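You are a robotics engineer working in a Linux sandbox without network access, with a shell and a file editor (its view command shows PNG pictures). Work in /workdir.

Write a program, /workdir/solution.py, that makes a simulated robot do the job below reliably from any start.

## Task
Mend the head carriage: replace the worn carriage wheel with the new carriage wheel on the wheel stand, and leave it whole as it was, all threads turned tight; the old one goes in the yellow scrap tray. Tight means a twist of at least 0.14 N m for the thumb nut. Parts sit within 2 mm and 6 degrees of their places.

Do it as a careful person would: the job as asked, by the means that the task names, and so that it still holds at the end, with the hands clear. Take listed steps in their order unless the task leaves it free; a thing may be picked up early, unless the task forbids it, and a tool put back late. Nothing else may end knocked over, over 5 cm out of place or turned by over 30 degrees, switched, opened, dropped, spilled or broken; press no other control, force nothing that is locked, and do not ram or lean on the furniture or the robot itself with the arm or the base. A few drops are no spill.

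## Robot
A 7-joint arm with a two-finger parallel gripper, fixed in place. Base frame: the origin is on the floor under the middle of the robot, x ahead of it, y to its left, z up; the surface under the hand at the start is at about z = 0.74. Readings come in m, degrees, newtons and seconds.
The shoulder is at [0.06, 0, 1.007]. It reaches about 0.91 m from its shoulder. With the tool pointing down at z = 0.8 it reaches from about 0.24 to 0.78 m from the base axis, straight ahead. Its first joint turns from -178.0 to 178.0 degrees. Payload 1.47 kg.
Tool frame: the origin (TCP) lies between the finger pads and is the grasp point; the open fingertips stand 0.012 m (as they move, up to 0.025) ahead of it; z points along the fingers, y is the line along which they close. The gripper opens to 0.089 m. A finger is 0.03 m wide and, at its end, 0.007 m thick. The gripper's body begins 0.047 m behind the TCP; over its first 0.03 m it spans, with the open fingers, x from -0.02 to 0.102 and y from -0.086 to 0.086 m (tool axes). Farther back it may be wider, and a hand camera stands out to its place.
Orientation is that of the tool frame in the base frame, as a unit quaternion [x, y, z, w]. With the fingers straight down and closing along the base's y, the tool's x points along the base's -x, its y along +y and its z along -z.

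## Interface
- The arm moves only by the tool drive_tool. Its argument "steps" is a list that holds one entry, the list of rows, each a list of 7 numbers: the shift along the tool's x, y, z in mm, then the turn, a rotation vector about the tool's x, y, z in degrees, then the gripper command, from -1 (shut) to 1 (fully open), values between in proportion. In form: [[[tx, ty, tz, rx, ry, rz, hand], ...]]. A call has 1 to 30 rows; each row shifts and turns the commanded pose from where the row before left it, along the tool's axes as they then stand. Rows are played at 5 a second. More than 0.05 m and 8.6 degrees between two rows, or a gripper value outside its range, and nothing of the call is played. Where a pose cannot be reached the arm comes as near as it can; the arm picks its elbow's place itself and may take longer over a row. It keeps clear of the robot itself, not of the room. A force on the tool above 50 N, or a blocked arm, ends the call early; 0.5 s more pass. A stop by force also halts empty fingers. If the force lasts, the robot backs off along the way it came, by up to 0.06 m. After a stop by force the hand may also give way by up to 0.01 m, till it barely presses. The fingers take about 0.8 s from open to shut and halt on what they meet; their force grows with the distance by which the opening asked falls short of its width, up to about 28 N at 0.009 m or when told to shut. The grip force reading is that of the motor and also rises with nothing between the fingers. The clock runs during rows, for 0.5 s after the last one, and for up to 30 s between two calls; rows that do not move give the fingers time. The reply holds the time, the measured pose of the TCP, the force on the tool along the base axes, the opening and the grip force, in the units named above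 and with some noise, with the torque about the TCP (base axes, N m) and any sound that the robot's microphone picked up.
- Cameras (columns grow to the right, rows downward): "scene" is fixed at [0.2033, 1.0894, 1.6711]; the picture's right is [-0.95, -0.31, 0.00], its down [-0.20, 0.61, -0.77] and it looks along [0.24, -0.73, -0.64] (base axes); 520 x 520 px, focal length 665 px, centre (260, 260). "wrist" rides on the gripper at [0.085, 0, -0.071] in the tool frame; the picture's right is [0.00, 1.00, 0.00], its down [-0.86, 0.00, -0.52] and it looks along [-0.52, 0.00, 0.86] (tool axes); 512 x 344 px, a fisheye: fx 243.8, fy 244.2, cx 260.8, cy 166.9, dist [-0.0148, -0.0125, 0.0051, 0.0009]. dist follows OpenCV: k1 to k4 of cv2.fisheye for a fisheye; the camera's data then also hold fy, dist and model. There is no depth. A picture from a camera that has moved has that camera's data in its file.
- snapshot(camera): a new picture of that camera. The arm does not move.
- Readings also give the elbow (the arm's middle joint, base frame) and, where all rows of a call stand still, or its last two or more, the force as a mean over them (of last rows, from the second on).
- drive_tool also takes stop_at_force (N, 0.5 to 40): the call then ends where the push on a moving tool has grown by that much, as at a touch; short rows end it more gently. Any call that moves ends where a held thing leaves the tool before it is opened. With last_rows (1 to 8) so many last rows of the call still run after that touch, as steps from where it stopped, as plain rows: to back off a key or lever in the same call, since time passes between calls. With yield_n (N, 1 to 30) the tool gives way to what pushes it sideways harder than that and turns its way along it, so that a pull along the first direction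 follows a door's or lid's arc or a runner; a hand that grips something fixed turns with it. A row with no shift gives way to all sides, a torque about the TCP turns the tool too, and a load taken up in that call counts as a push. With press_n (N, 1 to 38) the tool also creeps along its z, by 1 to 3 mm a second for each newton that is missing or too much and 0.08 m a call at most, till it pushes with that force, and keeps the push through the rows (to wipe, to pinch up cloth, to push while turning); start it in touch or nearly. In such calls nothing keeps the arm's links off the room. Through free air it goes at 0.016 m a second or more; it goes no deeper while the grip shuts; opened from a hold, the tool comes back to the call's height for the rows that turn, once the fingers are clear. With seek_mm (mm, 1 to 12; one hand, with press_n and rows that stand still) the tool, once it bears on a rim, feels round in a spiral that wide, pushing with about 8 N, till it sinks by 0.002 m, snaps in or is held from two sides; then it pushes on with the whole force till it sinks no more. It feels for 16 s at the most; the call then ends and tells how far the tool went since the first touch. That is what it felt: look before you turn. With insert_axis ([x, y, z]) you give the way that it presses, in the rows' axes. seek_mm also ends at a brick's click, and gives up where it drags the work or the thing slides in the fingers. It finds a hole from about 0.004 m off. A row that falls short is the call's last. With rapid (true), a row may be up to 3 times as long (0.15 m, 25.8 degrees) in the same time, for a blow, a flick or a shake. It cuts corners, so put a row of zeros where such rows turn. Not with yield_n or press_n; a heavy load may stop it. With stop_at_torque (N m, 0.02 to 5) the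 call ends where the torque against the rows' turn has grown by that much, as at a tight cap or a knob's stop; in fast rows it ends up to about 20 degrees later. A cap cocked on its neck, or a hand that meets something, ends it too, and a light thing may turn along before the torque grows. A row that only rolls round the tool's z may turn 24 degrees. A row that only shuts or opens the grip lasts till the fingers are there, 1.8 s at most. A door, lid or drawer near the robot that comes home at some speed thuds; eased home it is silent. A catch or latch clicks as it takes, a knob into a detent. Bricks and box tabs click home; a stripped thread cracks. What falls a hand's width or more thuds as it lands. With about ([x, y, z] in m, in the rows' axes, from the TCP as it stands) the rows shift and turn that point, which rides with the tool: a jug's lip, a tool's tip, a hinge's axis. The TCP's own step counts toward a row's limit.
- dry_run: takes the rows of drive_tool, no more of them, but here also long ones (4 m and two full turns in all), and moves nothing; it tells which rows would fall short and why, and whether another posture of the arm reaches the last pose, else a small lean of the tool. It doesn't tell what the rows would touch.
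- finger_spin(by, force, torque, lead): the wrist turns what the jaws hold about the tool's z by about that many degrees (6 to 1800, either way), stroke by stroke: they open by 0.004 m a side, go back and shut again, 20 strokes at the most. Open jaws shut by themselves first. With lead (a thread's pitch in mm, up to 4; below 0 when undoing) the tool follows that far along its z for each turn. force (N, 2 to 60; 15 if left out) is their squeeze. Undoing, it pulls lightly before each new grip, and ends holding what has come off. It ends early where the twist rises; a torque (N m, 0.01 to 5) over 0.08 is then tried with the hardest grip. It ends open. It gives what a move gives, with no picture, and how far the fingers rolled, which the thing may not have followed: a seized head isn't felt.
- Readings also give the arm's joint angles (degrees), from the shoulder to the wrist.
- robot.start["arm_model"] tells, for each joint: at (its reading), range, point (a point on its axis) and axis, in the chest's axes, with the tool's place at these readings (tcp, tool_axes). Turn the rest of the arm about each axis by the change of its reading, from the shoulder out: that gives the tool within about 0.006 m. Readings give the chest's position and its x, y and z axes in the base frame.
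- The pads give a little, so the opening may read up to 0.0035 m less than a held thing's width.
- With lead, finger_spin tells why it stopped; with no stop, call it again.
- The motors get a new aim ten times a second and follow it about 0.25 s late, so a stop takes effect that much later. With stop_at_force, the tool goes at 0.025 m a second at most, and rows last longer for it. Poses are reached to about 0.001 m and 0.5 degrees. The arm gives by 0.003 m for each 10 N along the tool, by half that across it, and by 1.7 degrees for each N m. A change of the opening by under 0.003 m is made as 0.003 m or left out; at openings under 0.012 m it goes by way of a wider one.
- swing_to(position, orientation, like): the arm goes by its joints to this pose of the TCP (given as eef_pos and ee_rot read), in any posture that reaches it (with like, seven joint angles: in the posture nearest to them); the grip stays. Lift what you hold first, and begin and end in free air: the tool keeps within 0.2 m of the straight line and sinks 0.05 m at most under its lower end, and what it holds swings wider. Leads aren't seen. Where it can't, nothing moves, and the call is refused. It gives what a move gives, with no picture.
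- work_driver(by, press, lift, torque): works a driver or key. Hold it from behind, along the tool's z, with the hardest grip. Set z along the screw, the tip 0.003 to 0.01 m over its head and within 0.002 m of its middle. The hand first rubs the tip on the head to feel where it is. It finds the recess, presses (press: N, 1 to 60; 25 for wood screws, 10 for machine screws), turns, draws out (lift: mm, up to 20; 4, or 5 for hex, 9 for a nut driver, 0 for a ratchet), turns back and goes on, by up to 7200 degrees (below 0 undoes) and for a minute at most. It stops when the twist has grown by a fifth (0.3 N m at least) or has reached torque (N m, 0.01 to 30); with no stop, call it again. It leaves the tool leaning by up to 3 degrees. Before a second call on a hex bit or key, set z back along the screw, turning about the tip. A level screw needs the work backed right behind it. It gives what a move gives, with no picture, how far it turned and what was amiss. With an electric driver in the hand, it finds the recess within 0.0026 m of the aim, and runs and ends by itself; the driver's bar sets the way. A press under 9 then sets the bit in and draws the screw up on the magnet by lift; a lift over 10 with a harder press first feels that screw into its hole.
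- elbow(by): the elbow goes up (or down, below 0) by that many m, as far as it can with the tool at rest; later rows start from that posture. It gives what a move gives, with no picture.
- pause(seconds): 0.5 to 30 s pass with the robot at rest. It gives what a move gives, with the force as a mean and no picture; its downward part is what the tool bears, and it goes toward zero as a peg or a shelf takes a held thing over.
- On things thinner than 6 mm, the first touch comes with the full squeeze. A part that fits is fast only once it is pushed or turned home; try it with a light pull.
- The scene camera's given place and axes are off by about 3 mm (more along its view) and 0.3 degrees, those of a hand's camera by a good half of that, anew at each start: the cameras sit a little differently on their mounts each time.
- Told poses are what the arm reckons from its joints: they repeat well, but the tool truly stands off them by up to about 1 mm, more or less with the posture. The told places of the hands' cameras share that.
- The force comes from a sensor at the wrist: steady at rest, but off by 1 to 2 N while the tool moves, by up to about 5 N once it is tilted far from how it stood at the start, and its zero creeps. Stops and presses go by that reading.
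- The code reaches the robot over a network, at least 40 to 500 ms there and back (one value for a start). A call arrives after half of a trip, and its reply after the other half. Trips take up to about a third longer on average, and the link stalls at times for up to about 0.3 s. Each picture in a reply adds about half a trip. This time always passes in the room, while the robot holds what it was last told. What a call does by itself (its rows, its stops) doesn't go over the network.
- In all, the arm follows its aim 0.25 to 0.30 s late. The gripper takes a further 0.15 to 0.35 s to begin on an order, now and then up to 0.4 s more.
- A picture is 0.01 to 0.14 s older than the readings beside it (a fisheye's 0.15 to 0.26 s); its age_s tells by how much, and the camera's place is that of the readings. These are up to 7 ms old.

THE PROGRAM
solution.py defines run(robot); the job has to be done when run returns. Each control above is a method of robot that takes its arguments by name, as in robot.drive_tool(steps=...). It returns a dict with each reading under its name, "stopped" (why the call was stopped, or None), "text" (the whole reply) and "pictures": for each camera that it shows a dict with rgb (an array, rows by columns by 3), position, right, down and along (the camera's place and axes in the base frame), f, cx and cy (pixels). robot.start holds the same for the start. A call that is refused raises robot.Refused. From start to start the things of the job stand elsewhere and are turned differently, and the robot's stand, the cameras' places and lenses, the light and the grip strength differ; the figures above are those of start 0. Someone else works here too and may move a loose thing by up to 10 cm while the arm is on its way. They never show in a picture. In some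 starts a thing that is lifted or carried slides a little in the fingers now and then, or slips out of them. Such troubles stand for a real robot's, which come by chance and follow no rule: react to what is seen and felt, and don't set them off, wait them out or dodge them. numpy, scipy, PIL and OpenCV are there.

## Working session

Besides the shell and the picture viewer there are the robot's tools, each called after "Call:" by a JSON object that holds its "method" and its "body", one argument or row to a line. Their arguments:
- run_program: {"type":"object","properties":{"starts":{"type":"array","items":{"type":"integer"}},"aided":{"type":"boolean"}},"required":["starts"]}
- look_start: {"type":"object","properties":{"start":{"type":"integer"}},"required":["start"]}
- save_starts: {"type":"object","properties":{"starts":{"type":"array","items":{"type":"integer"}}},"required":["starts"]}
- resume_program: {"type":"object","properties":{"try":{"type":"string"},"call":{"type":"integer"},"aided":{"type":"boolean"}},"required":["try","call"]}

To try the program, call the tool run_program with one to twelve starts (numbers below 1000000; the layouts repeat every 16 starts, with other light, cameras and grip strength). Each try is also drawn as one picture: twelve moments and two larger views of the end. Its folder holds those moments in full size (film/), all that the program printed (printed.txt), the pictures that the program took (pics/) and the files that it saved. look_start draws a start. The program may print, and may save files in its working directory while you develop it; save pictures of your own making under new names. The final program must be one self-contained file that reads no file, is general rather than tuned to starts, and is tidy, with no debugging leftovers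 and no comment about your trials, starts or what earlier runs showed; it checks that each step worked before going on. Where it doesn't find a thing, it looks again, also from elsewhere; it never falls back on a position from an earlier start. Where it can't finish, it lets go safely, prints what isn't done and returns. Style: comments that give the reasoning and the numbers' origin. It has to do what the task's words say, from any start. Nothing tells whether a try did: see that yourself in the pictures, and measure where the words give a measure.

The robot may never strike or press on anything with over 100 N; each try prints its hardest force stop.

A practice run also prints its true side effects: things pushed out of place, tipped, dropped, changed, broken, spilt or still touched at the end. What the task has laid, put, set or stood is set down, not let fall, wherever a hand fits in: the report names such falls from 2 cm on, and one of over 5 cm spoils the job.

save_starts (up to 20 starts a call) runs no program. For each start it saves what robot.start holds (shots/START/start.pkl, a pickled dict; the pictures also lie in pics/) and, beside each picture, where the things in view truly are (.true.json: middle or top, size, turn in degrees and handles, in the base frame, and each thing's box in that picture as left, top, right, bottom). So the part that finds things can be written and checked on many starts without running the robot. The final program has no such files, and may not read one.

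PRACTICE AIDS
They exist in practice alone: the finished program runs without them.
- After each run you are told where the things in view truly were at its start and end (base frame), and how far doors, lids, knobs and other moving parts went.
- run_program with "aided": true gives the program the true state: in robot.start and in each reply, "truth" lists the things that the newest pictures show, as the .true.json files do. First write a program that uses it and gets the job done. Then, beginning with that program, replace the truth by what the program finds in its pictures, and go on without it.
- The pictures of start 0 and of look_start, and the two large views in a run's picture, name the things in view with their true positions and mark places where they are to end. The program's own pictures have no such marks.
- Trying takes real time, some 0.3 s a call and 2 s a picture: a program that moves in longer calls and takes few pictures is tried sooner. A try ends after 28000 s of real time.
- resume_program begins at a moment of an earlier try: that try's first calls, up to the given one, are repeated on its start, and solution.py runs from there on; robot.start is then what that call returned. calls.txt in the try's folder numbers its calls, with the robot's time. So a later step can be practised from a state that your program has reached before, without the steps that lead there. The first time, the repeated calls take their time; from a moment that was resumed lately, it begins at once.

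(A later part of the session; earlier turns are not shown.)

Call:
{"method": "run_program", "body": {
  "starts": [2,3,4,5,6,7,8,9,11,13,14,15],
  "aided": true
}}

```text
start 2: the program ran to its end; ended at 22 s after 13 calls; force stops 0; side effects: none; picture: runs/008_start2/film.png
truly, at the start (base frame, m): carriage wheel middle [0.766, 0.016, 0.759], turned -90.0 degrees; carriage wheel middle [0.619, -0.117, 0.757], turned -107.0 degrees; front plate middle [0.736, -0.012, 0.778], turned -90.0 degrees; thumb nut middle [0.766, 0.016, 0.78], turned -90.0 degrees; thumb nut middle [0.766, -0.04, 0.78], turned -90.0 degrees; thumb nut middle [0.705, -0.012, 0.78], turned -90.0 degrees; worn carriage wheel middle [0.705, -0.012, 0.759], turned -90.0 degrees; yellow scrap tray top [0.745, 0.218, 0.744], turned -90.0 degrees; wheel stand middle [0.619, -0.117, 0.748], turned -107.0 degrees
truly, at the end (base frame, m): carriage wheel middle [0.766, 0.016, 0.759], turned -90.0 degrees; carriage wheel middle [0.619, -0.117, 0.757], turned -107.0 degrees; front plate middle [0.736, -0.012, 0.778], turned -90.0 degrees; thumb nut middle [0.766, 0.016, 0.78], turned -90.0 degrees; thumb nut middle [0.766, -0.04, 0.78], turned -90.0 degrees; thumb nut middle [0.705, -0.012, 0.78], turned -90.0 degrees; worn carriage wheel middle [0.705, -0.012, 0.759], turned -90.0 degrees; yellow scrap tray top [0.745, 0.218, 0.744], turned -90.0 degrees; scrap tray middle [0.745, 0.218, 0.752], turned -90.0 degrees; carriage leaflet middle [1.015, 0.026, 0.873], turned -81.0 degrees; wheel stand middle [0.619, -0.117, 0.748], turned -107.0 degrees
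abs 1798639407.2987835
swing t 3.9 [ 0.6363 -0.0122  0.9796] err [0. 0. 0.] yaw -179.9 tilt [24.2 -0.2] F [-0.3, 0.2, 0.1] T [-0.02, -0.03, -0.02] w 0.0887 0.1 j7 -2.0 []
[-1.1, 4.4, -0.2, 118.9, 0.7, 31.7, -2.0]
go t 6.0 [ 0.7109 -0.0109  0.8507] err [-0.1  1.1  0.7] yaw 179.9 tilt [0.2 0.5] F [0.1, -0.3, 0.1] T [0.03, 0.02, 0.01] w 0.0887 0.0 j7 -1.3 []
[-1.0, 42.1, -0.1, 75.9, 0.6, 61.9, -1.3]
go t 9.0 [0.7341 0.0212 0.8494] err [ 0.0707  0.3108 -0.6   ] yaw 110.0 tilt [-0.3 -0.1] F [-0.4, 0.0, 0.1] T [0.0, -0.07, 0.0] w 0.0887 0.0 j7 67.1 []
[9.1, 49.3, -12.4, 64.5, 10.1, 67.5, 67.1]
go t 13.7 [ 0.7344 -0.0459  0.8501] err [ 0.3707 -1.0108  0.1   ] yaw -109.8 tilt [ 0.2 -0. ] F [0.4, -0.2, 0.3] T [0.04, 0.05, 0.0] w 0.0887 0.0 j7 -69.4 []
[-11.0, 49.1, 12.0, 64.9, -9.9, 66.8, -69.4]
go t 16.5 [ 0.7161 -0.0116  0.8604] err [0.1 0.4 0.4] yaw 179.8 tilt [ 0.1 -0.2] F [0.3, -0.2, 0.2] T [0.03, 0.03, 0.0] w 0.0887 0.1 j7 -0.8 []
go t 18.4 [ 0.5727 -0.1163  0.8299] err [-1.3  0.7 -0.1] yaw -180.0 tilt [ 0.  -0.1] F [0.0, 0.1, 0.0] T [-0.01, 0.0, 0.0] w 0.0887 0.1 j7 -13.5 []
go t 21.5 [0.7008 0.2178 0.8601] err [ 0.8 -0.2  0.1] yaw -180.0 tilt [ 0.  -0.2] F [-0.3, 0.1, -0.1] T [-0.02, -0.06, 0.0] w 0.0887 0.0 j7 20.3 []
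real 38.00796151161194 1798639445.3067477

start 3: the program ran to its end; ended at 24 s after 13 calls; force stops 0; side effects: none; picture: runs/008_start3/film.png
truly, at the start (base frame, m): carriage wheel middle [0.716, 0.11, 0.759], turned -90.0 degrees; carriage wheel middle [0.7, 0.017, 0.757], turned -103.0 degrees; front plate middle [0.686, 0.138, 0.778], turned -90.0 degrees; thumb nut middle [0.716, 0.166, 0.78], turned -90.0 degrees; thumb nut middle [0.716, 0.11, 0.78], turned -90.0 degrees; thumb nut middle [0.655, 0.138, 0.78], turned -90.0 degrees; worn carriage wheel middle [0.655, 0.138, 0.759], turned -90.0 degrees; yellow scrap tray top [0.695, 0.368, 0.744], turned -90.0 degrees
truly, at the end (base frame, m): carriage wheel middle [0.716, 0.166, 0.759], turned -90.0 degrees; carriage wheel middle [0.716, 0.11, 0.759], turned -90.0 degrees; carriage wheel middle [0.7, 0.017, 0.757], turned -103.0 degrees; front plate middle [0.686, 0.138, 0.778], turned -90.0 degrees; thumb nut middle [0.716, 0.166, 0.78], turned -90.0 degrees; thumb nut middle [0.716, 0.11, 0.78], turned -90.0 degrees; thumb nut middle [0.655, 0.138, 0.78], turned -90.0 degrees; worn carriage wheel middle [0.655, 0.138, 0.759], turned -90.0 degrees; yellow scrap tray top [0.695, 0.368, 0.744], turned -90.0 degrees; scrap tray middle [0.695, 0.368, 0.752], turned -90.0 degrees; carriage leaflet middle [0.906, 0.215, 0.873], turned -83.0 degrees; wheel stand middle [0.7, 0.017, 0.748], turned -103.0 degrees
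abs 1798639384.8583004
swing t 4.1 [0.5861 0.1382 0.9795] err [0. 0. 0.] yaw 179.9 tilt [24.3 -0. ] F [0.3, 0.3, -0.1] T [-0.04, 0.04, -0.02] w 0.0888 0.1 j7 26.1 []
[27.2, -1.0, -10.8, 124.9, -13.2, 32.6, 26.1]
go t 6.5 [0.6608 0.1381 0.8496] err [-0.2  0.1 -0.4] yaw 179.9 tilt [-0.1  0.2] F [-0.2, -0.3, -0.1] T [0.05, -0.03, 0.01] w 0.0888 0.0 j7 11.8 []
[14.9, 35.0, -2.6, 87.9, 2.0, 57.3, 11.8]
go t 9.8 [0.6841 0.1717 0.8506] err [0.0707 0.8108 0.6   ] yaw 110.0 tilt [ 0.2 -0.1] F [0.2, -0.1, 0.1] T [0.02, 0.02, 0.0] w 0.0888 0.0 j7 79.5 []
[25.6, 42.2, -14.6, 77.1, 10.8, 62.0, 79.5]
go t 14.9 [0.6842 0.1041 0.8506] err [ 0.1707 -1.0108  0.6   ] yaw -109.7 tilt [0.  0.2] F [0.0, 0.0, -0.1] T [0.0, 0.02, 0.0] w 0.0888 0.0 j7 -56.4 []
[1.4, 38.7, 10.9, 82.3, -7.7, 59.7, -56.4]
go t 18.1 [0.6664 0.1378 0.8592] err [ 0.4 -0.2 -0.8] yaw 179.8 tilt [-0.1 -0.2] F [-0.5, -0.4, -0.4] T [0.07, -0.08, 0.0] w 0.0888 0.1 j7 12.7 []
go t 20.1 [0.6547 0.0171 0.8297] err [-0.3  0.1 -0.3] yaw -180.0 tilt [-0.1 -0.2] F [-0.1, 0.3, -0.4] T [-0.04, -0.01, 0.0] w 0.0888 0.1 j7 0.5 []
go t 23.4 [0.6505 0.368  0.8601] err [ 0.5 -0.   0.1] yaw 180.0 tilt [-0.1  0.1] F [-0.1, 0.0, 0.3] T [0.01, -0.02, 0.0] w 0.0888 0.1 j7 32.5 []
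real 38.918681621551514 1798639423.7769847

start 4: the program ran to its end; ended at 23 s after 13 calls; force stops 0; side effects: none; picture: runs/008_start4/film.png
truly, at the start (base frame, m): carriage wheel middle [0.666, 0.01, 0.759], turned -90.0 degrees; carriage wheel middle [0.523, -0.087, 0.757], turned -115.0 degrees; front plate middle [0.636, 0.038, 0.778], turned -90.0 degrees; thumb nut middle [0.666, 0.066, 0.78], turned -90.0 degrees; thumb nut middle [0.666, 0.01, 0.78], turned -90.0 degrees; thumb nut middle [0.605, 0.038, 0.78], turned -90.0 degrees; worn carriage wheel middle [0.605, 0.038, 0.759], turned -90.0 degrees; yellow scrap tray top [0.645, 0.268, 0.744], turned -90.0 degrees; scrap tray middle [0.645, 0.268, 0.752], turned -90.0 degrees; wheel stand middle [0.523, -0.087, 0.748], turned -115.0 degrees
truly, at the end (base frame, m): carriage wheel middle [0.666, 0.066, 0.759], turned -90.0 degrees; carriage wheel middle [0.666, 0.01, 0.759], turned -90.0 degrees; carriage wheel middle [0.523, -0.087, 0.757], turned -115.0 degrees; front plate middle [0.636, 0.038, 0.778], turned -90.0 degrees; thumb nut middle [0.666, 0.066, 0.78], turned -90.0 degrees; thumb nut middle [0.666, 0.01, 0.78], turned -90.0 degrees; thumb nut middle [0.605, 0.038, 0.78], turned -90.0 degrees; worn carriage wheel middle [0.605, 0.038, 0.759], turned -90.0 degrees; yellow scrap tray top [0.645, 0.268, 0.744], turned -90.0 degrees; scrap tray middle [0.645, 0.268, 0.752], turned -90.0 degrees; carriage leaflet middle [0.84, 0.051, 0.873], turned -92.0 degrees; wheel stand middle [0.523, -0.087, 0.748], turned -115.0 degrees
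abs 1798639365.7542534
swing t 4.2 [0.536  0.038  0.9804] err [0. 0. 0.] yaw 180.0 tilt [24.2 -0.1] F [0.2, 0.1, 0.0] T [-0.02, 0.03, -0.02] w 0.0887 0.1 j7 14.8 []
[23.3, -14.8, -17.9, 138.7, -13.1, 31.1, 14.8]
go t 6.2 [0.611  0.0388 0.8496] err [ 0.   0.8 -0.4] yaw -180.0 tilt [0.  0.3] F [0.1, -0.3, 0.5] T [0.05, 0.01, 0.01] w 0.0887 0.2 j7 -3.1 []
[20.8, 24.3, -18.9, 106.5, 10.4, 50.8, -3.1]
go t 9.3 [0.6345 0.0703 0.8498] err [ 0.4707 -0.5892 -0.2   ] yaw 110.1 tilt [ 0.  -0.2] F [0.0, 0.1, 0.0] T [-0.02, 0.0, 0.0] w 0.0887 0.1 j7 65.0 []
[32.8, 31.4, -30.5, 98.8, 18.7, 54.8, 65.0]
go t 14.2 [0.634  0.0048 0.8497] err [-0.0293 -0.3108 -0.3   ] yaw -110.1 tilt [0. 0.] F [0.3, 0.3, 0.4] T [-0.06, 0.04, 0.0] w 0.0887 0.0 j7 -72.2 []
[7.1, 27.1, -7.6, 100.7, 4.3, 52.4, -72.2]
go t 17.0 [0.6154 0.0388 0.8594] err [-0.6  0.8 -0.6] yaw 180.0 tilt [ 0.2 -0.1] F [0.1, -0.2, 0.5] T [0.03, 0.0, -0.01] w 0.0887 0.1 j7 -1.9 []
go t 19.0 [ 0.477  -0.0864  0.8292] err [-1.   0.6 -0.8] yaw -179.9 tilt [0.2 0. ] F [0.2, 0.3, 0.2] T [-0.04, 0.02, 0.0] w 0.0887 0.0 j7 -14.2 []
go t 22.4 [0.6014 0.2679 0.8597] err [ 1.4 -0.1 -0.3] yaw 179.7 tilt [-0.  -0.1] F [0.0, -0.2, 0.6] T [0.03, 0.0, 0.0] w 0.0887 0.1 j7 22.6 []
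real 30.46827530860901 1798639396.2225313

start 5: the program ran to its end; ended at 26 s after 13 calls; force stops 0; side effects: none; picture: runs/008_start5/film.png
truly, at the start (base frame, m): carriage wheel middle [0.716, 0.116, 0.759], turned -90.0 degrees; carriage wheel middle [0.658, -0.082, 0.757], turned -105.0 degrees; front plate middle [0.686, 0.088, 0.778], turned -90.0 degrees; thumb nut middle [0.716, 0.116, 0.78], turned -90.0 degrees; thumb nut middle [0.716, 0.06, 0.78], turned -90.0 degrees; thumb nut middle [0.655, 0.088, 0.78], turned -90.0 degrees; worn carriage wheel middle [0.655, 0.088, 0.759], turned -90.0 degrees; yellow scrap tray top [0.695, 0.318, 0.744], turned -90.0 degrees
truly, at the end (base frame, m): carriage wheel middle [0.716, 0.116, 0.759], turned -90.0 degrees; carriage wheel middle [0.658, -0.082, 0.757], turned -105.0 degrees; front plate middle [0.686, 0.088, 0.778], turned -90.0 degrees; thumb nut middle [0.716, 0.116, 0.78], turned -90.0 degrees; thumb nut middle [0.716, 0.06, 0.78], turned -90.0 degrees; thumb nut middle [0.655, 0.088, 0.78], turned -90.0 degrees; worn carriage wheel middle [0.655, 0.088, 0.759], turned -90.0 degrees; yellow scrap tray top [0.695, 0.318, 0.744], turned -90.0 degrees; scrap tray middle [0.695, 0.318, 0.752], turned -90.0 degrees; carriage leaflet middle [0.95, 0.126, 0.873], turned -85.0 degrees; wheel stand middle [0.658, -0.082, 0.748], turned -105.0 degrees
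abs 1798639366.4888287
swing t 3.8 [0.5856 0.0877 0.9798] err [0. 0. 0.] yaw 179.9 tilt [24.3 -0. ] F [0.0, -0.1, 0.2] T [0.01, 0.02, 0.01] w 0.0889 0.0 j7 18.0 []
[21.5, -3.4, -10.9, 127.8, -10.0, 31.3, 18.0]
go t 6.6 [0.6612 0.0887 0.8498] err [ 0.2  0.7 -0.2] yaw -179.8 tilt [-0.1  0.1] F [0.1, -0.1, 0.1] T [0.01, 0.01, 0.0] w 0.0889 0.0 j7 3.5 []
[17.3, 33.7, -11.2, 90.6, 7.6, 56.5, 3.5]
go t 10.2 [0.6842 0.1207 0.8505] err [ 0.1707 -0.1892  0.5   ] yaw 109.8 tilt [ 0.1 -0.1] F [-0.1, 0.1, -0.2] T [-0.02, -0.01, 0.01] w 0.0889 0.1 j7 72.0 []
[27.2, 40.9, -22.4, 81.1, 16.5, 61.1, 72.0]
go t 15.5 [0.6844 0.0553 0.8503] err [0.3707 0.1892 0.3   ] yaw -110.0 tilt [-0.1 -0.1] F [0.0, 0.2, 0.0] T [-0.03, 0.0, 0.0] w 0.0889 0.1 j7 -63.6 []
[2.4, 37.1, 3.5, 84.3, -2.5, 58.7, -63.6]
go t 19.0 [0.6654 0.0879 0.8601] err [-0.6 -0.1  0.1] yaw -180.0 tilt [0.1 0. ] F [0.3, -0.1, 0.1] T [0.01, 0.04, 0.0] w 0.0889 0.1 j7 4.3 []
go t 21.2 [ 0.6132 -0.0823  0.8308] err [ 0.2 -0.3  0.8] yaw -179.9 tilt [0.1 0.1] F [0.0, 0.2, 0.1] T [-0.03, 0.0, 0.0] w 0.0889 0.1 j7 -13.8 []
go t 25.3 [0.6494 0.3187 0.8579] err [-0.6  0.7 -2.1] yaw -179.9 tilt [-0.1 -0.2] F [-0.1, 0.3, 0.0] T [-0.05, -0.01, 0.0] w 0.0889 0.0 j7 25.9 []
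real 39.048113107681274 1798639405.5369446

start 6: the program ran to its end; ended at 20 s after 13 calls; force stops 0; side effects: none; picture: runs/008_start6/film.png
truly, at the start (base frame, m): carriage wheel middle [0.666, 0.01, 0.759], turned -90.0 degrees; carriage wheel middle [0.628, -0.079, 0.757], turned -65.0 degrees; front plate middle [0.636, 0.038, 0.778], turned -90.0 degrees; thumb nut middle [0.666, 0.066, 0.78], turned -90.0 degrees; thumb nut middle [0.666, 0.01, 0.78], turned -90.0 degrees; thumb nut middle [0.605, 0.038, 0.78], turned -90.0 degrees; worn carriage wheel middle [0.605, 0.038, 0.759], turned -90.0 degrees; yellow scrap tray top [0.645, 0.268, 0.744], turned -90.0 degrees; scrap tray middle [0.645, 0.268, 0.752], turned -90.0 degrees
truly, at the end (base frame, m): carriage wheel middle [0.666, 0.066, 0.759], turned -90.0 degrees; carriage wheel middle [0.666, 0.01, 0.759], turned -90.0 degrees; carriage wheel middle [0.628, -0.079, 0.757], turned -65.0 degrees; front plate middle [0.636, 0.038, 0.778], turned -90.0 degrees; thumb nut middle [0.666, 0.066, 0.78], turned -90.0 degrees; thumb nut middle [0.666, 0.01, 0.78], turned -90.0 degrees; thumb nut middle [0.605, 0.038, 0.78], turned -90.0 degrees; worn carriage wheel middle [0.605, 0.038, 0.759], turned -90.0 degrees; yellow scrap tray top [0.645, 0.268, 0.744], turned -90.0 degrees; scrap tray middle [0.645, 0.268, 0.752], turned -90.0 degrees; wheel stand middle [0.628, -0.079, 0.748], turned -65.0 degrees; carriage leaflet middle [0.941, 0.021, 0.873], turned -103.0 degrees
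abs 1798639385.1085694
swing t 3.9 [0.5359 0.0378 0.9806] err [0. 0. 0.] yaw -179.9 tilt [24.2  0. ] F [0.4, 0.3, 0.6] T [-0.04, 0.1, -0.02] w 0.0889 0.0 j7 14.5 []
[23.3, -14.9, -17.9, 138.6, -12.8, 31.2, 14.5]
go t 5.5 [0.611  0.0385 0.8494] err [ 0.   0.5 -0.6] yaw 179.8 tilt [ 0.1 -0.1] F [-0.2, 0.1, 0.2] T [-0.02, -0.04, 0.01] w 0.0889 0.1 j7 -2.4 []
[20.9, 24.3, -18.9, 106.6, 9.8, 50.7, -2.4]
go t 8.2 [0.6341 0.0711 0.85  ] err [0.0707 0.2108 0.    ] yaw 110.0 tilt [-0.1  0.1] F [0.1, -0.1, 0.2] T [0.03, 0.01, 0.01] w 0.0889 0.1 j7 64.9 []
[32.8, 31.3, -30.5, 98.9, 18.9, 54.9, 64.9]
go t 12.6 [0.634  0.0041 0.8502] err [-0.0293 -1.0108  0.2   ] yaw -109.8 tilt [0. 0.] F [0.2, -0.1, -0.3] T [0.03, 0.03, 0.0] w 0.0889 0.0 j7 -72.8 []
[7.2, 27.1, -7.9, 100.7, 4.5, 52.6, -72.8]
go t 15.1 [0.6154 0.0386 0.8601] err [-0.6  0.6  0.1] yaw 179.8 tilt [0.1 0.2] F [-0.2, 0.1, 0.0] T [-0.01, -0.03, 0.01] w 0.0889 0.1 j7 -2.0 []
go t 16.7 [ 0.5828 -0.0792  0.8301] err [-0.2 -0.2  0.1] yaw 179.9 tilt [0.1 0.2] F [0.0, 0.0, 0.0] T [0.01, 0.0, 0.01] w 0.0889 0.1 j7 -16.0 []
go t 19.5 [0.5991 0.2689 0.8594] err [-0.9  0.9 -0.6] yaw -180.0 tilt [0. 0.] F [0.2, 0.0, 0.0] T [0.01, 0.03, 0.0] w 0.0889 0.0 j7 21.9 []
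real 32.979912519454956 1798639418.0884843

start 7: the program ran to its end; ended at 21 s after 13 calls; force stops 0; side effects: none; picture: runs/008_start7/film.png
truly, at the start (base frame, m): carriage wheel middle [0.716, 0.166, 0.759], turned -90.0 degrees; carriage wheel middle [0.628, -0.023, 0.757], turned -113.0 degrees; front plate middle [0.686, 0.138, 0.778], turned -90.0 degrees; thumb nut middle [0.716, 0.166, 0.78], turned -90.0 degrees; thumb nut middle [0.716, 0.11, 0.78], turned -90.0 degrees; thumb nut middle [0.655, 0.138, 0.78], turned -90.0 degrees; worn carriage wheel middle [0.655, 0.138, 0.759], turned -90.0 degrees; yellow scrap tray top [0.695, 0.368, 0.744], turned -90.0 degrees; wheel stand middle [0.628, -0.023, 0.748], turned -113.0 degrees; gold stepper driver middle [0.658, -0.145, 0.755], turned -90.0 degrees; blue stepper driver middle [0.658, -0.195, 0.755], turned -90.0 degrees
truly, at the end (base frame, m): carriage wheel middle [0.716, 0.166, 0.759], turned -90.0 degrees; carriage wheel middle [0.628, -0.023, 0.757], turned -113.0 degrees; front plate middle [0.686, 0.138, 0.778], turned -90.0 degrees; thumb nut middle [0.716, 0.166, 0.78], turned -90.0 degrees; thumb nut middle [0.716, 0.11, 0.78], turned -90.0 degrees; thumb nut middle [0.655, 0.138, 0.78], turned -90.0 degrees; worn carriage wheel middle [0.655, 0.138, 0.759], turned -90.0 degrees; yellow scrap tray top [0.695, 0.368, 0.744], turned -90.0 degrees; scrap tray middle [0.695, 0.368, 0.752], turned -90.0 degrees; carriage leaflet middle [0.927, 0.226, 0.873], turned -76.0 degrees; wheel stand middle [0.628, -0.023, 0.748], turned -113.0 degrees
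abs 1798639385.1378322
swing t 3.2 [0.5859 0.1386 0.98  ] err [0. 0. 0.] yaw 179.9 tilt [24.3 -0.1] F [0.0, -0.2, 0.0] T [0.04, 0.01, 0.03] w 0.0888 0.1 j7 26.2 []
[17.0, -1.0, -0.6, 124.9, -13.1, 32.7, 26.2]
go t 5.2 [0.6611 0.1381 0.8497] err [ 0.1  0.1 -0.3] yaw -179.9 tilt [-0.1  0.1] F [-0.2, -0.1, 0.3] T [0.02, -0.03, 0.0] w 0.0888 0.0 j7 11.8 []
[14.6, 35.0, -2.1, 87.8, 1.6, 57.3, 11.8]
go t 8.1 [0.6839 0.1704 0.8498] err [-0.1293 -0.4892 -0.2   ] yaw 110.1 tilt [-0.1  0.1] F [0.0, -0.2, 0.3] T [0.02, 0.01, 0.0] w 0.0888 0.1 j7 79.3 []
[25.0, 42.1, -14.0, 77.1, 10.8, 62.1, 79.3]
go t 12.8 [0.6841 0.1048 0.8499] err [ 0.0707 -0.3108 -0.1   ] yaw -110.0 tilt [ 0.3 -0.1] F [0.1, 0.0, 0.2] T [0.0, 0.01, 0.0] w 0.0888 0.1 j7 -55.8 []
[1.3, 38.5, 11.1, 82.8, -8.1, 59.1, -55.8]
go t 15.6 [0.6659 0.1384 0.8597] err [-0.1  0.4 -0.3] yaw 179.5 tilt [ 0.1 -0. ] F [0.3, 0.0, -0.1] T [0.0, 0.04, 0.0] w 0.0888 0.0 j7 13.0 []
go t 17.5 [ 0.5822 -0.0225  0.8299] err [-0.8  0.5 -0.1] yaw 179.8 tilt [0.2 0.1] F [0.2, 0.0, 0.0] T [0.0, 0.04, 0.0] w 0.0888 0.0 j7 -3.8 []
go t 20.9 [0.6499 0.3695 0.8591] err [-0.1  1.5 -0.9] yaw 180.0 tilt [-0.3  0.1] F [0.0, 0.0, 0.6] T [0.0, 0.0, 0.0] w 0.0888 0.1 j7 32.9 []
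real 36.54897451400757 1798639421.6868095

start 8: the program ran to its end; ended at 21 s after 13 calls; force stops 0; side effects: none; picture: runs/008_start8/film.png
truly, at the start (base frame, m): carriage wheel middle [0.716, 0.016, 0.759], turned -90.0 degrees; carriage wheel middle [0.782, -0.16, 0.757], turned -105.0 degrees; front plate middle [0.686, -0.012, 0.778], turned -90.0 degrees; thumb nut middle [0.716, 0.016, 0.78], turned -90.0 degrees; thumb nut middle [0.716, -0.04, 0.78], turned -90.0 degrees; thumb nut middle [0.655, -0.012, 0.78], turned -90.0 degrees; worn carriage wheel middle [0.655, -0.012, 0.759], turned -90.0 degrees; yellow scrap tray top [0.695, 0.218, 0.744], turned -90.0 degrees; gold stepper driver middle [0.658, -0.295, 0.755], turned -90.0 degrees; blue stepper driver middle [0.658, -0.345, 0.755], turned -90.0 degrees; blue stepper driver middle [0.71, -0.295, 0.755], turned -90.0 degrees
truly, at the end (base frame, m): carriage wheel middle [0.716, 0.016, 0.759], turned -90.0 degrees; front plate middle [0.686, -0.012, 0.778], turned -90.0 degrees; thumb nut middle [0.716, 0.016, 0.78], turned -90.0 degrees; thumb nut middle [0.716, -0.04, 0.78], turned -90.0 degrees; thumb nut middle [0.655, -0.012, 0.78], turned -90.0 degrees; worn carriage wheel middle [0.655, -0.012, 0.759], turned -90.0 degrees; yellow scrap tray top [0.695, 0.218, 0.744], turned -90.0 degrees; scrap tray middle [0.695, 0.218, 0.752], turned -90.0 degrees
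abs 1798639402.7079813
swing t 3.4 [ 0.5859 -0.0117  0.9797] err [0. 0. 0.] yaw -180.0 tilt [24.3  0.2] F [-0.5, 0.0, 0.4] T [-0.01, -0.04, -0.01] w 0.0888 0.1 j7 -3.4 []
[-7.6, -4.9, 6.1, 129.8, 2.5, 30.0, -3.4]
go t 5.3 [ 0.6609 -0.0123  0.8506] err [-0.1 -0.3  0.6] yaw -179.9 tilt [ 0.  -0.5] F [0.0, 0.2, 0.4] T [-0.02, 0.01, -0.01] w 0.0888 0.0 j7 0.1 []
[-3.1, 31.9, 2.5, 92.8, -2.1, 55.4, 0.1]
go t 7.9 [0.6845 0.0206 0.8498] err [ 0.4707 -0.2892 -0.2   ] yaw 109.8 tilt [-0.2  0.3] F [0.1, 0.1, -0.1] T [-0.02, 0.03, 0.0] w 0.0888 0.1 j7 68.0 []
[8.9, 37.1, -9.4, 84.7, 6.9, 58.9, 68.0]
go t 12.4 [ 0.6835 -0.0455  0.8499] err [-0.5293 -0.6108 -0.1   ] yaw -110.0 tilt [-0.  -0.2] F [-0.2, 0.0, 0.1] T [-0.01, -0.02, -0.01] w 0.0888 0.1 j7 -68.1 []
[-15.3, 37.6, 14.8, 84.8, -10.6, 58.9, -68.1]
go t 14.9 [ 0.6661 -0.0119  0.8595] err [ 0.1  0.1 -0.5] yaw -179.9 tilt [ 0.2 -0.2] F [0.0, -0.2, 0.1] T [0.03, 0.01, -0.01] w 0.0888 0.0 j7 0.0 []
go t 16.8 [ 0.737  -0.1597  0.8298] err [-0.   0.3 -0.2] yaw 179.9 tilt [ 0.1 -0.1] F [-0.2, -0.1, 0.3] T [0.01, -0.03, -0.01] w 0.0888 0.0 j7 -12.9 []
go t 20.5 [0.6497 0.2174 0.8607] err [-0.3 -0.6  0.7] yaw -180.0 tilt [0.2 0. ] F [0.1, 0.4, 0.2] T [-0.05, 0.02, -0.01] w 0.0888 0.0 j7 22.4 []
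real 36.577739000320435 1798639439.2857237

start 9: the program ran to its end; ended at 24 s after 13 calls; force stops 0; side effects: none; picture: runs/008_start9/film.png
truly, at the start (base frame, m): carriage wheel middle [0.616, 0.01, 0.759], turned -90.0 degrees; carriage wheel middle [0.65, -0.086, 0.757], turned -74.0 degrees; front plate middle [0.586, 0.038, 0.778], turned -90.0 degrees; thumb nut middle [0.616, 0.066, 0.78], turned -90.0 degrees; thumb nut middle [0.616, 0.01, 0.78], turned -90.0 degrees; thumb nut middle [0.555, 0.038, 0.78], turned -90.0 degrees; worn carriage wheel middle [0.555, 0.038, 0.759], turned -90.0 degrees; yellow scrap tray top [0.595, 0.268, 0.744], turned -90.0 degrees; scrap tray middle [0.595, 0.268, 0.752], turned -90.0 degrees; wheel stand middle [0.65, -0.086, 0.748], turned -74.0 degrees; gold stepper driver middle [0.558, -0.245, 0.755], turned -90.0 degrees
truly, at the end (base frame, m): carriage wheel middle [0.616, 0.066, 0.759], turned -90.0 degrees; carriage wheel middle [0.616, 0.01, 0.759], turned -90.0 degrees; carriage wheel middle [0.65, -0.086, 0.757], turned -74.0 degrees; front plate middle [0.586, 0.038, 0.778], turned -90.0 degrees; thumb nut middle [0.616, 0.066, 0.78], turned -90.0 degrees; thumb nut middle [0.616, 0.01, 0.78], turned -90.0 degrees; thumb nut middle [0.555, 0.038, 0.78], turned -90.0 degrees; worn carriage wheel middle [0.555, 0.038, 0.759], turned -90.0 degrees; yellow scrap tray top [0.595, 0.268, 0.744], turned -90.0 degrees; scrap tray middle [0.595, 0.268, 0.752], turned -90.0 degrees; carriage leaflet middle [0.895, 0.108, 0.873], turned -74.0 degrees; wheel stand middle [0.65, -0.086, 0.748], turned -74.0 degrees
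abs 1798639386.5062385
swing t 4.0 [0.4861 0.0377 0.9794] err [0. 0. 0.] yaw 179.9 tilt [24.2  0.1] F [-0.2, -0.4, -0.1] T [0.05, -0.03, 0.03] w 0.0888 0.0 j7 22.6 []
[29.4, -26.4, -23.2, 147.1, -22.8, 34.2, 22.6]
go t 6.3 [0.5615 0.0378 0.851 ] err [ 0.5 -0.2  1. ] yaw -179.8 tilt [ 0.  -0.2] F [0.1, 0.0, -0.2] T [0.0, 0.0, -0.01] w 0.0888 0.1 j7 -3.8 []
[33.2, 16.9, -30.3, 118.6, 11.2, 47.2, -3.8]
go t 9.6 [0.5835 0.0706 0.8498] err [-0.5293 -0.2892 -0.2   ] yaw 110.0 tilt [-0.2 -0. ] F [-0.2, -0.3, -0.3] T [0.05, -0.04, -0.01] w 0.0888 0.0 j7 65.0 []
[42.3, 23.6, -37.7, 112.1, 18.5, 50.4, 65.0]
go t 14.6 [0.5839 0.0066 0.85  ] err [-0.1293  1.4892  0.    ] yaw -110.0 tilt [ 0.2 -0.1] F [-0.3, 0.3, -0.3] T [-0.04, -0.06, 0.0] w 0.0888 0.1 j7 -74.4 []
[16.7, 18.9, -17.0, 114.0, 7.3, 47.8, -74.4]
go t 17.7 [0.5659 0.0363 0.86  ] err [-0.1 -1.7  0. ] yaw 179.7 tilt [0.1 0.2] F [0.2, -0.5, -0.3] T [0.06, 0.03, -0.01] w 0.0888 0.0 j7 -3.1 []
go t 19.5 [ 0.6049 -0.0869  0.8294] err [-0.1 -0.9 -0.6] yaw -180.0 tilt [0.  0.3] F [0.2, 0.0, 0.1] T [0.0, 0.02, 0.0] w 0.0888 0.1 j7 -20.4 []
go t 23.2 [0.5504 0.2691 0.8589] err [ 0.4  1.1 -1.1] yaw 179.9 tilt [ 0.1 -0. ] F [0.0, -0.1, -0.3] T [0.01, 0.0, 0.01] w 0.0888 0.0 j7 22.1 []
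real 37.41759943962097 1798639423.9238403

start 11: the program ran to its end; ended at 23 s after 13 calls; force stops 0; side effects: none; picture: runs/008_start11/film.png
truly, at the start (base frame, m): carriage wheel middle [0.616, 0.116, 0.759], turned -90.0 degrees; carriage wheel middle [0.616, 0.06, 0.759], turned -90.0 degrees; carriage wheel middle [0.711, -0.085, 0.757], turned -64.0 degrees; front plate middle [0.586, 0.088, 0.778], turned -90.0 degrees; thumb nut middle [0.616, 0.116, 0.78], turned -90.0 degrees; thumb nut middle [0.616, 0.06, 0.78], turned -90.0 degrees; thumb nut middle [0.555, 0.088, 0.78], turned -90.0 degrees; worn carriage wheel middle [0.555, 0.088, 0.759], turned -90.0 degrees; yellow scrap tray top [0.595, 0.318, 0.744], turned -90.0 degrees; scrap tray middle [0.595, 0.318, 0.752], turned -90.0 degrees
truly, at the end (base frame, m): carriage wheel middle [0.616, 0.116, 0.759], turned -90.0 degrees; carriage wheel middle [0.616, 0.06, 0.759], turned -90.0 degrees; carriage wheel middle [0.711, -0.085, 0.757], turned -64.0 degrees; front plate middle [0.586, 0.088, 0.778], turned -90.0 degrees; thumb nut middle [0.616, 0.116, 0.78], turned -90.0 degrees; thumb nut middle [0.616, 0.06, 0.78], turned -90.0 degrees; thumb nut middle [0.555, 0.088, 0.78], turned -90.0 degrees; worn carriage wheel middle [0.555, 0.088, 0.759], turned -90.0 degrees; yellow scrap tray top [0.595, 0.318, 0.744], turned -90.0 degrees; scrap tray middle [0.595, 0.318, 0.752], turned -90.0 degrees; carriage leaflet middle [0.883, 0.195, 0.873], turned -90.0 degrees; wheel stand middle [0.711, -0.085, 0.748], turned -64.0 degrees
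abs 1798639406.0040174
swing t 4.2 [0.4859 0.0885 0.9799] err [0. 0. 0.] yaw 179.9 tilt [24.3  0.1] F [0.0, 0.2, 0.0] T [-0.02, 0.01, 0.0] w 0.0888 0.1 j7 34.4 []
[39.9, -24.8, -25.6, 145.0, -28.6, 35.9, 34.4]
go t 6.2 [0.5614 0.0875 0.85  ] err [ 0.4 -0.5  0. ] yaw -180.0 tilt [-0.1 -0.2] F [0.2, 0.1, 0.3] T [-0.01, 0.04, 0.01] w 0.0888 0.1 j7 0.2 []
[42.0, 18.9, -33.9, 116.9, 13.8, 48.1, 0.2]
go t 9.1 [0.5833 0.121  0.8499] err [-0.7293  0.1108 -0.1   ] yaw 110.1 tilt [ 0. -0.] F [-0.1, -0.1, 0.2] T [0.01, -0.02, 0.01] w 0.0888 0.1 j7 67.0 []
[52.0, 27.2, -43.5, 109.7, 23.4, 52.2, 67.0]
go t 13.9 [0.5844 0.0544 0.8494] err [ 0.3707 -0.7108 -0.6   ] yaw -109.8 tilt [ 0.1 -0.1] F [0.2, 0.0, 0.1] T [0.0, 0.04, 0.0] w 0.0888 0.0 j7 -70.7 []
[25.3, 20.0, -20.9, 113.0, 9.3, 48.5, -70.7]
go t 16.6 [0.566  0.088  0.8605] err [-0.   0.   0.5] yaw 179.7 tilt [0.2 0.1] F [0.1, 0.0, 0.0] T [0.01, 0.02, 0.0] w 0.0888 0.1 j7 1.4 []
go t 18.9 [ 0.6651 -0.0849  0.8302] err [-0.9  0.1  0.2] yaw 179.8 tilt [0.2 0.1] F [0.1, -0.1, -0.1] T [0.0, 0.01, 0.0] w 0.0888 0.2 j7 -21.3 []
go t 23.0 [0.551  0.3181 0.8607] err [1.  0.1 0.7] yaw 179.9 tilt [-0.2  0.3] F [-0.1, -0.2, 0.1] T [0.02, -0.01, 0.01] w 0.0888 0.1 j7 22.8 []
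real 39.93234968185425 1798639445.9363694

start 13: the program ran to its end; ended at 26 s after 13 calls; force stops 0; side effects: none; picture: runs/008_start13/film.png
truly, at the start (base frame, m): carriage wheel middle [0.716, 0.066, 0.759], turned -90.0 degrees; carriage wheel middle [0.753, -0.1, 0.757], turned -108.0 degrees; front plate middle [0.686, 0.038, 0.778], turned -90.0 degrees; thumb nut middle [0.716, 0.066, 0.78], turned -90.0 degrees; thumb nut middle [0.716, 0.01, 0.78], turned -90.0 degrees; thumb nut middle [0.655, 0.038, 0.78], turned -90.0 degrees; worn carriage wheel middle [0.655, 0.038, 0.759], turned -90.0 degrees; yellow scrap tray top [0.695, 0.268, 0.744], turned -90.0 degrees; scrap tray middle [0.695, 0.268, 0.752], turned -90.0 degrees; wheel stand middle [0.753, -0.1, 0.748], turned -108.0 degrees; gold stepper driver middle [0.658, -0.245, 0.755], turned -90.0 degrees
truly, at the end (base frame, m): carriage wheel middle [0.716, 0.066, 0.759], turned -90.0 degrees; front plate middle [0.686, 0.038, 0.778], turned -90.0 degrees; thumb nut middle [0.716, 0.066, 0.78], turned -90.0 degrees; thumb nut middle [0.716, 0.01, 0.78], turned -90.0 degrees; thumb nut middle [0.655, 0.038, 0.78], turned -90.0 degrees; worn carriage wheel middle [0.655, 0.038, 0.759], turned -90.0 degrees; yellow scrap tray top [0.695, 0.268, 0.744], turned -90.0 degrees; scrap tray middle [0.695, 0.268, 0.752], turned -90.0 degrees; carriage leaflet middle [0.967, 0.019, 0.873], turned -96.0 degrees; wheel stand middle [0.753, -0.1, 0.748], turned -108.0 degrees
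abs 1798639405.3496454
swing t 3.9 [0.5863 0.0375 0.9803] err [0. 0. 0.] yaw -180.0 tilt [24.3  0.2] F [-0.2, 0.2, 0.3] T [-0.02, 0.0, -0.01] w 0.0888 0.2 j7 8.2 []
[15.7, -4.7, -11.1, 129.3, -5.2, 30.3, 8.2]
go t 6.6 [0.6602 0.0382 0.8493] err [-0.8  0.2 -0.7] yaw 179.9 tilt [-0.1  0. ] F [0.0, 0.1, 0.0] T [-0.01, 0.0, 0.0] w 0.0888 0.0 j7 0.9 []
[9.3, 32.3, -7.0, 92.5, 4.6, 55.6, 0.9]
go t 10.3 [0.6843 0.0707 0.8504] err [ 0.2707 -0.1892  0.4   ] yaw 110.0 tilt [ 0.  -0.2] F [-0.1, 0.0, 0.1] T [0.02, 0.0, 0.0] w 0.0888 0.1 j7 69.0 []
[20.3, 38.7, -18.5, 83.7, 13.2, 59.8, 69.0]
go t 15.7 [0.6845 0.0054 0.8509] err [0.4707 0.2892 0.9   ] yaw -109.8 tilt [0.1 0.1] F [-0.1, 0.0, 0.1] T [0.0, -0.01, 0.0] w 0.0888 0.0 j7 -66.9 []
[-4.9, 36.6, 7.0, 85.4, -4.9, 58.2, -66.9]
go t 19.1 [0.665  0.038  0.8588] err [-1.   0.  -1.2] yaw 179.7 tilt [-0.  -0.2] F [-0.3, -0.1, -0.3] T [0.03, -0.03, 0.0] w 0.0888 0.0 j7 2.1 []
go t 21.2 [ 0.7073 -0.1003  0.8297] err [-0.7 -0.3 -0.3] yaw 179.9 tilt [-0.  -0.1] F [0.0, 0.1, 0.0] T [0.0, 0.02, 0.0] w 0.0888 0.0 j7 -11.2 []
go t 25.1 [0.6497 0.2681 0.8602] err [-0.3  0.1  0.2] yaw -180.0 tilt [ 0.  -0.1] F [0.0, 0.1, -0.2] T [0.0, -0.01, 0.0] w 0.0888 0.1 j7 23.5 []
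real 44.3247435092926 1798639449.6743915

start 14: the program ran to its end; ended at 22 s after 13 calls; force stops 0; side effects: none; picture: runs/008_start14/film.png
truly, at the start (base frame, m): carriage wheel middle [0.616, 0.166, 0.759], turned -90.0 degrees; carriage wheel middle [0.599, -0.046, 0.757], turned -109.0 degrees; front plate middle [0.586, 0.138, 0.778], turned -90.0 degrees; thumb nut middle [0.616, 0.166, 0.78], turned -90.0 degrees; thumb nut middle [0.616, 0.11, 0.78], turned -90.0 degrees; thumb nut middle [0.555, 0.138, 0.78], turned -90.0 degrees; worn carriage wheel middle [0.555, 0.138, 0.759], turned -90.0 degrees; yellow scrap tray top [0.595, 0.368, 0.744], turned -90.0 degrees; scrap tray middle [0.595, 0.368, 0.752], turned -90.0 degrees; wheel stand middle [0.599, -0.046, 0.748], turned -109.0 degrees
truly, at the end (base frame, m): carriage wheel middle [0.616, 0.166, 0.759], turned -90.0 degrees; carriage wheel middle [0.599, -0.046, 0.757], turned -109.0 degrees; front plate middle [0.586, 0.138, 0.778], turned -90.0 degrees; thumb nut middle [0.616, 0.166, 0.78], turned -90.0 degrees; thumb nut middle [0.616, 0.11, 0.78], turned -90.0 degrees; thumb nut middle [0.555, 0.138, 0.78], turned -90.0 degrees; worn carriage wheel middle [0.555, 0.138, 0.759], turned -90.0 degrees; yellow scrap tray top [0.595, 0.368, 0.744], turned -90.0 degrees; scrap tray middle [0.595, 0.368, 0.752], turned -90.0 degrees; carriage leaflet middle [0.922, 0.231, 0.873], turned -99.0 degrees; wheel stand middle [0.599, -0.046, 0.748], turned -109.0 degrees
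abs 1798639367.592214
swing t 4.2 [0.4856 0.1382 0.9795] err [0. 0. 0.] yaw 179.9 tilt [24.2  0.1] F [0.2, 0.2, 0.6] T [-0.03, 0.06, -0.01] w 0.0887 0.1 j7 32.8 []
[23.5, -19.4, -2.9, 143.0, -16.9, 33.9, 32.8]
go t 6.2 [0.5616 0.1378 0.8502] err [ 0.6 -0.2  0.2] yaw -180.0 tilt [0.  0.1] F [0.0, 0.4, 0.4] T [-0.06, -0.02, 0.01] w 0.0887 0.0 j7 13.2 []
[21.8, 17.7, -6.9, 114.7, 3.0, 47.7, 13.2]
go t 9.2 [0.5839 0.1704 0.85  ] err [-0.1293 -0.4892  0.    ] yaw 110.1 tilt [ 0.1 -0.3] F [0.0, 0.1, 0.3] T [-0.03, 0.02, 0.0] w 0.0887 0.0 j7 82.8 []
[32.2, 23.7, -15.7, 106.9, 7.7, 50.5, 82.8]
go t 13.9 [0.5839 0.1056 0.8511] err [-0.1293  0.4892  1.1   ] yaw -110.1 tilt [ 0.2 -0. ] F [0.2, 0.2, 0.5] T [-0.03, 0.02, -0.01] w 0.0887 0.0 j7 -57.0 []
[7.1, 19.9, 4.7, 111.2, -2.2, 48.8, -57.0]
go t 16.7 [0.5659 0.1373 0.8601] err [-0.1 -0.7  0.1] yaw 179.7 tilt [ 0.1 -0.1] F [0.2, -0.4, 0.4] T [0.04, 0.03, 0.0] w 0.0887 0.0 j7 14.7 []
go t 18.6 [ 0.5532 -0.0461  0.8293] err [-0.8 -0.1 -0.7] yaw -180.0 tilt [0.1 0. ] F [0.3, 0.1, 0.5] T [-0.01, 0.06, 0.0] w 0.0887 0.0 j7 -8.0 []
go t 22.0 [0.5501 0.3679 0.8609] err [ 0.1 -0.1  0.9] yaw 180.0 tilt [-0.3  0.2] F [0.1, 0.4, 0.0] T [-0.06, 0.03, -0.01] w 0.0887 0.2 j7 37.0 []
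real 32.23811674118042 1798639399.8303335

start 15: the program ran to its end; ended at 22 s after 13 calls; force stops 0; side effects: none; picture: runs/008_start15/film.png
truly, at the start (base frame, m): carriage wheel middle [0.616, 0.166, 0.759], turned -90.0 degrees; carriage wheel middle [0.647, -0.045, 0.757], turned -128.0 degrees; front plate middle [0.586, 0.138, 0.778], turned -90.0 degrees; thumb nut middle [0.616, 0.166, 0.78], turned -90.0 degrees; thumb nut middle [0.616, 0.11, 0.78], turned -90.0 degrees; thumb nut middle [0.555, 0.138, 0.78], turned -90.0 degrees; worn carriage wheel middle [0.555, 0.138, 0.759], turned -90.0 degrees; yellow scrap tray top [0.607, 0.266, 0.744], turned -71.0 degrees; scrap tray middle [0.607, 0.266, 0.752], turned -71.0 degrees
truly, at the end (base frame, m): carriage wheel middle [0.616, 0.166, 0.759], turned -90.0 degrees; carriage wheel middle [0.616, 0.11, 0.759], turned -90.0 degrees; carriage wheel middle [0.647, -0.045, 0.757], turned -128.0 degrees; front plate middle [0.586, 0.138, 0.778], turned -90.0 degrees; thumb nut middle [0.616, 0.166, 0.78], turned -90.0 degrees; thumb nut middle [0.616, 0.11, 0.78], turned -90.0 degrees; thumb nut middle [0.555, 0.138, 0.78], turned -90.0 degrees; worn carriage wheel middle [0.555, 0.138, 0.759], turned -90.0 degrees; yellow scrap tray top [0.607, 0.266, 0.744], turned -71.0 degrees; scrap tray middle [0.607, 0.266, 0.752], turned -71.0 degrees; wheel stand middle [0.647, -0.045, 0.748], turned -128.0 degrees; carriage leaflet middle [0.901, 0.144, 0.873], turned -88.0 degrees; gold stepper driver middle [0.558, -0.145, 0.755], turned -90.0 degrees
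abs 1798639365.837124
swing t 4.3 [0.4865 0.1378 0.9799] err [0. 0. 0.] yaw 180.0 tilt [24.4 -0.1] F [0.2, 0.6, -0.4] T [-0.08, 0.0, -0.03] w 0.0888 0.1 j7 32.7 []
[22.0, -19.3, -1.5, 142.9, -16.8, 33.8, 32.7]
go t 6.3 [0.5598 0.1386 0.85  ] err [-1.2  0.6  0. ] yaw 180.0 tilt [-0.2  0.1] F [0.1, 0.2, 0.2] T [-0.03, 0.01, -0.01] w 0.0888 0.0 j7 13.6 []
[20.7, 17.6, -5.6, 114.8, 2.5, 47.9, 13.6]
go t 9.2 [0.5843 0.1707 0.8491] err [ 0.2707 -0.1892 -0.9   ] yaw 110.0 tilt [-0.1 -0.1] F [0.3, 0.3, -0.5] T [-0.04, 0.03, 0.0] w 0.0888 0.0 j7 83.0 []
[31.0, 23.8, -14.5, 106.6, 7.5, 50.6, 83.0]
go t 13.9 [0.5837 0.1052 0.8496] err [-0.3293  0.0892 -0.4   ] yaw -110.0 tilt [0.1 0.1] F [0.3, 0.4, -0.4] T [-0.05, 0.04, 0.0] w 0.0888 0.0 j7 -56.9 []
[5.9, 20.1, 5.9, 111.4, -2.7, 48.6, -56.9]
go t 16.6 [0.567  0.1381 0.8612] err [1.  0.1 1.2] yaw -180.0 tilt [0.2 0.1] F [0.5, 0.5, 0.2] T [-0.08, 0.05, 0.0] w 0.0888 0.0 j7 13.8 []
go t 18.7 [ 0.6028 -0.0446  0.8308] err [0.8 0.4 0.8] yaw -179.9 tilt [-0.   0.1] F [0.2, 0.1, -0.2] T [-0.02, 0.02, -0.01] w 0.0888 0.0 j7 -8.6 []
go t 21.4 [0.5616 0.2654 0.8592] err [-0.4 -0.6 -0.8] yaw -179.9 tilt [-0.1  0.1] F [0.8, 0.4, 0.1] T [-0.05, 0.11, -0.01] w 0.0888 0.0 j7 27.4 []
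real 32.79924988746643 1798639398.636377
```

```bash
cd /workdir; ls runs; grep -h -E "abs|real" runs/*/printed.txt | grep -v nut | tail -24
```

```text
002_start0
003_start0
004_start0
005_start0
006_start0
007_start0
008_start11
008_start13
008_start14
008_start15
008_start2
008_start3
008_start4
008_start5
008_start6
008_start7
008_start8
008_start9
abs 1798639406.0040174
real 39.93234968185425 1798639445.9363694
abs 1798639405.3496454
real 44.3247435092926 1798639449.6743915
abs 1798639367.592214
real 32.23811674118042 1798639399.8303335
abs 1798639365.837124
real 32.79924988746643 1798639398.636377
abs 1798639407.2987835
real 38.00796151161194 1798639445.3067477
abs 1798639384.8583004
real 38.918681621551514 1798639423.7769847
abs 1798639365.7542534
real 30.46827530860901 1798639396.2225313
abs 1798639366.4888287
real 39.048113107681274 1798639405.5369446
abs 1798639385.1085694
real 32.979912519454956 1798639418.0884843
abs 1798639385.1378322
real 36.54897451400757 1798639421.6868095
abs 1798639402.7079813
real 36.577739000320435 1798639439.2857237
abs 1798639386.5062385
real 37.41759943962097 1798639423.9238403
```

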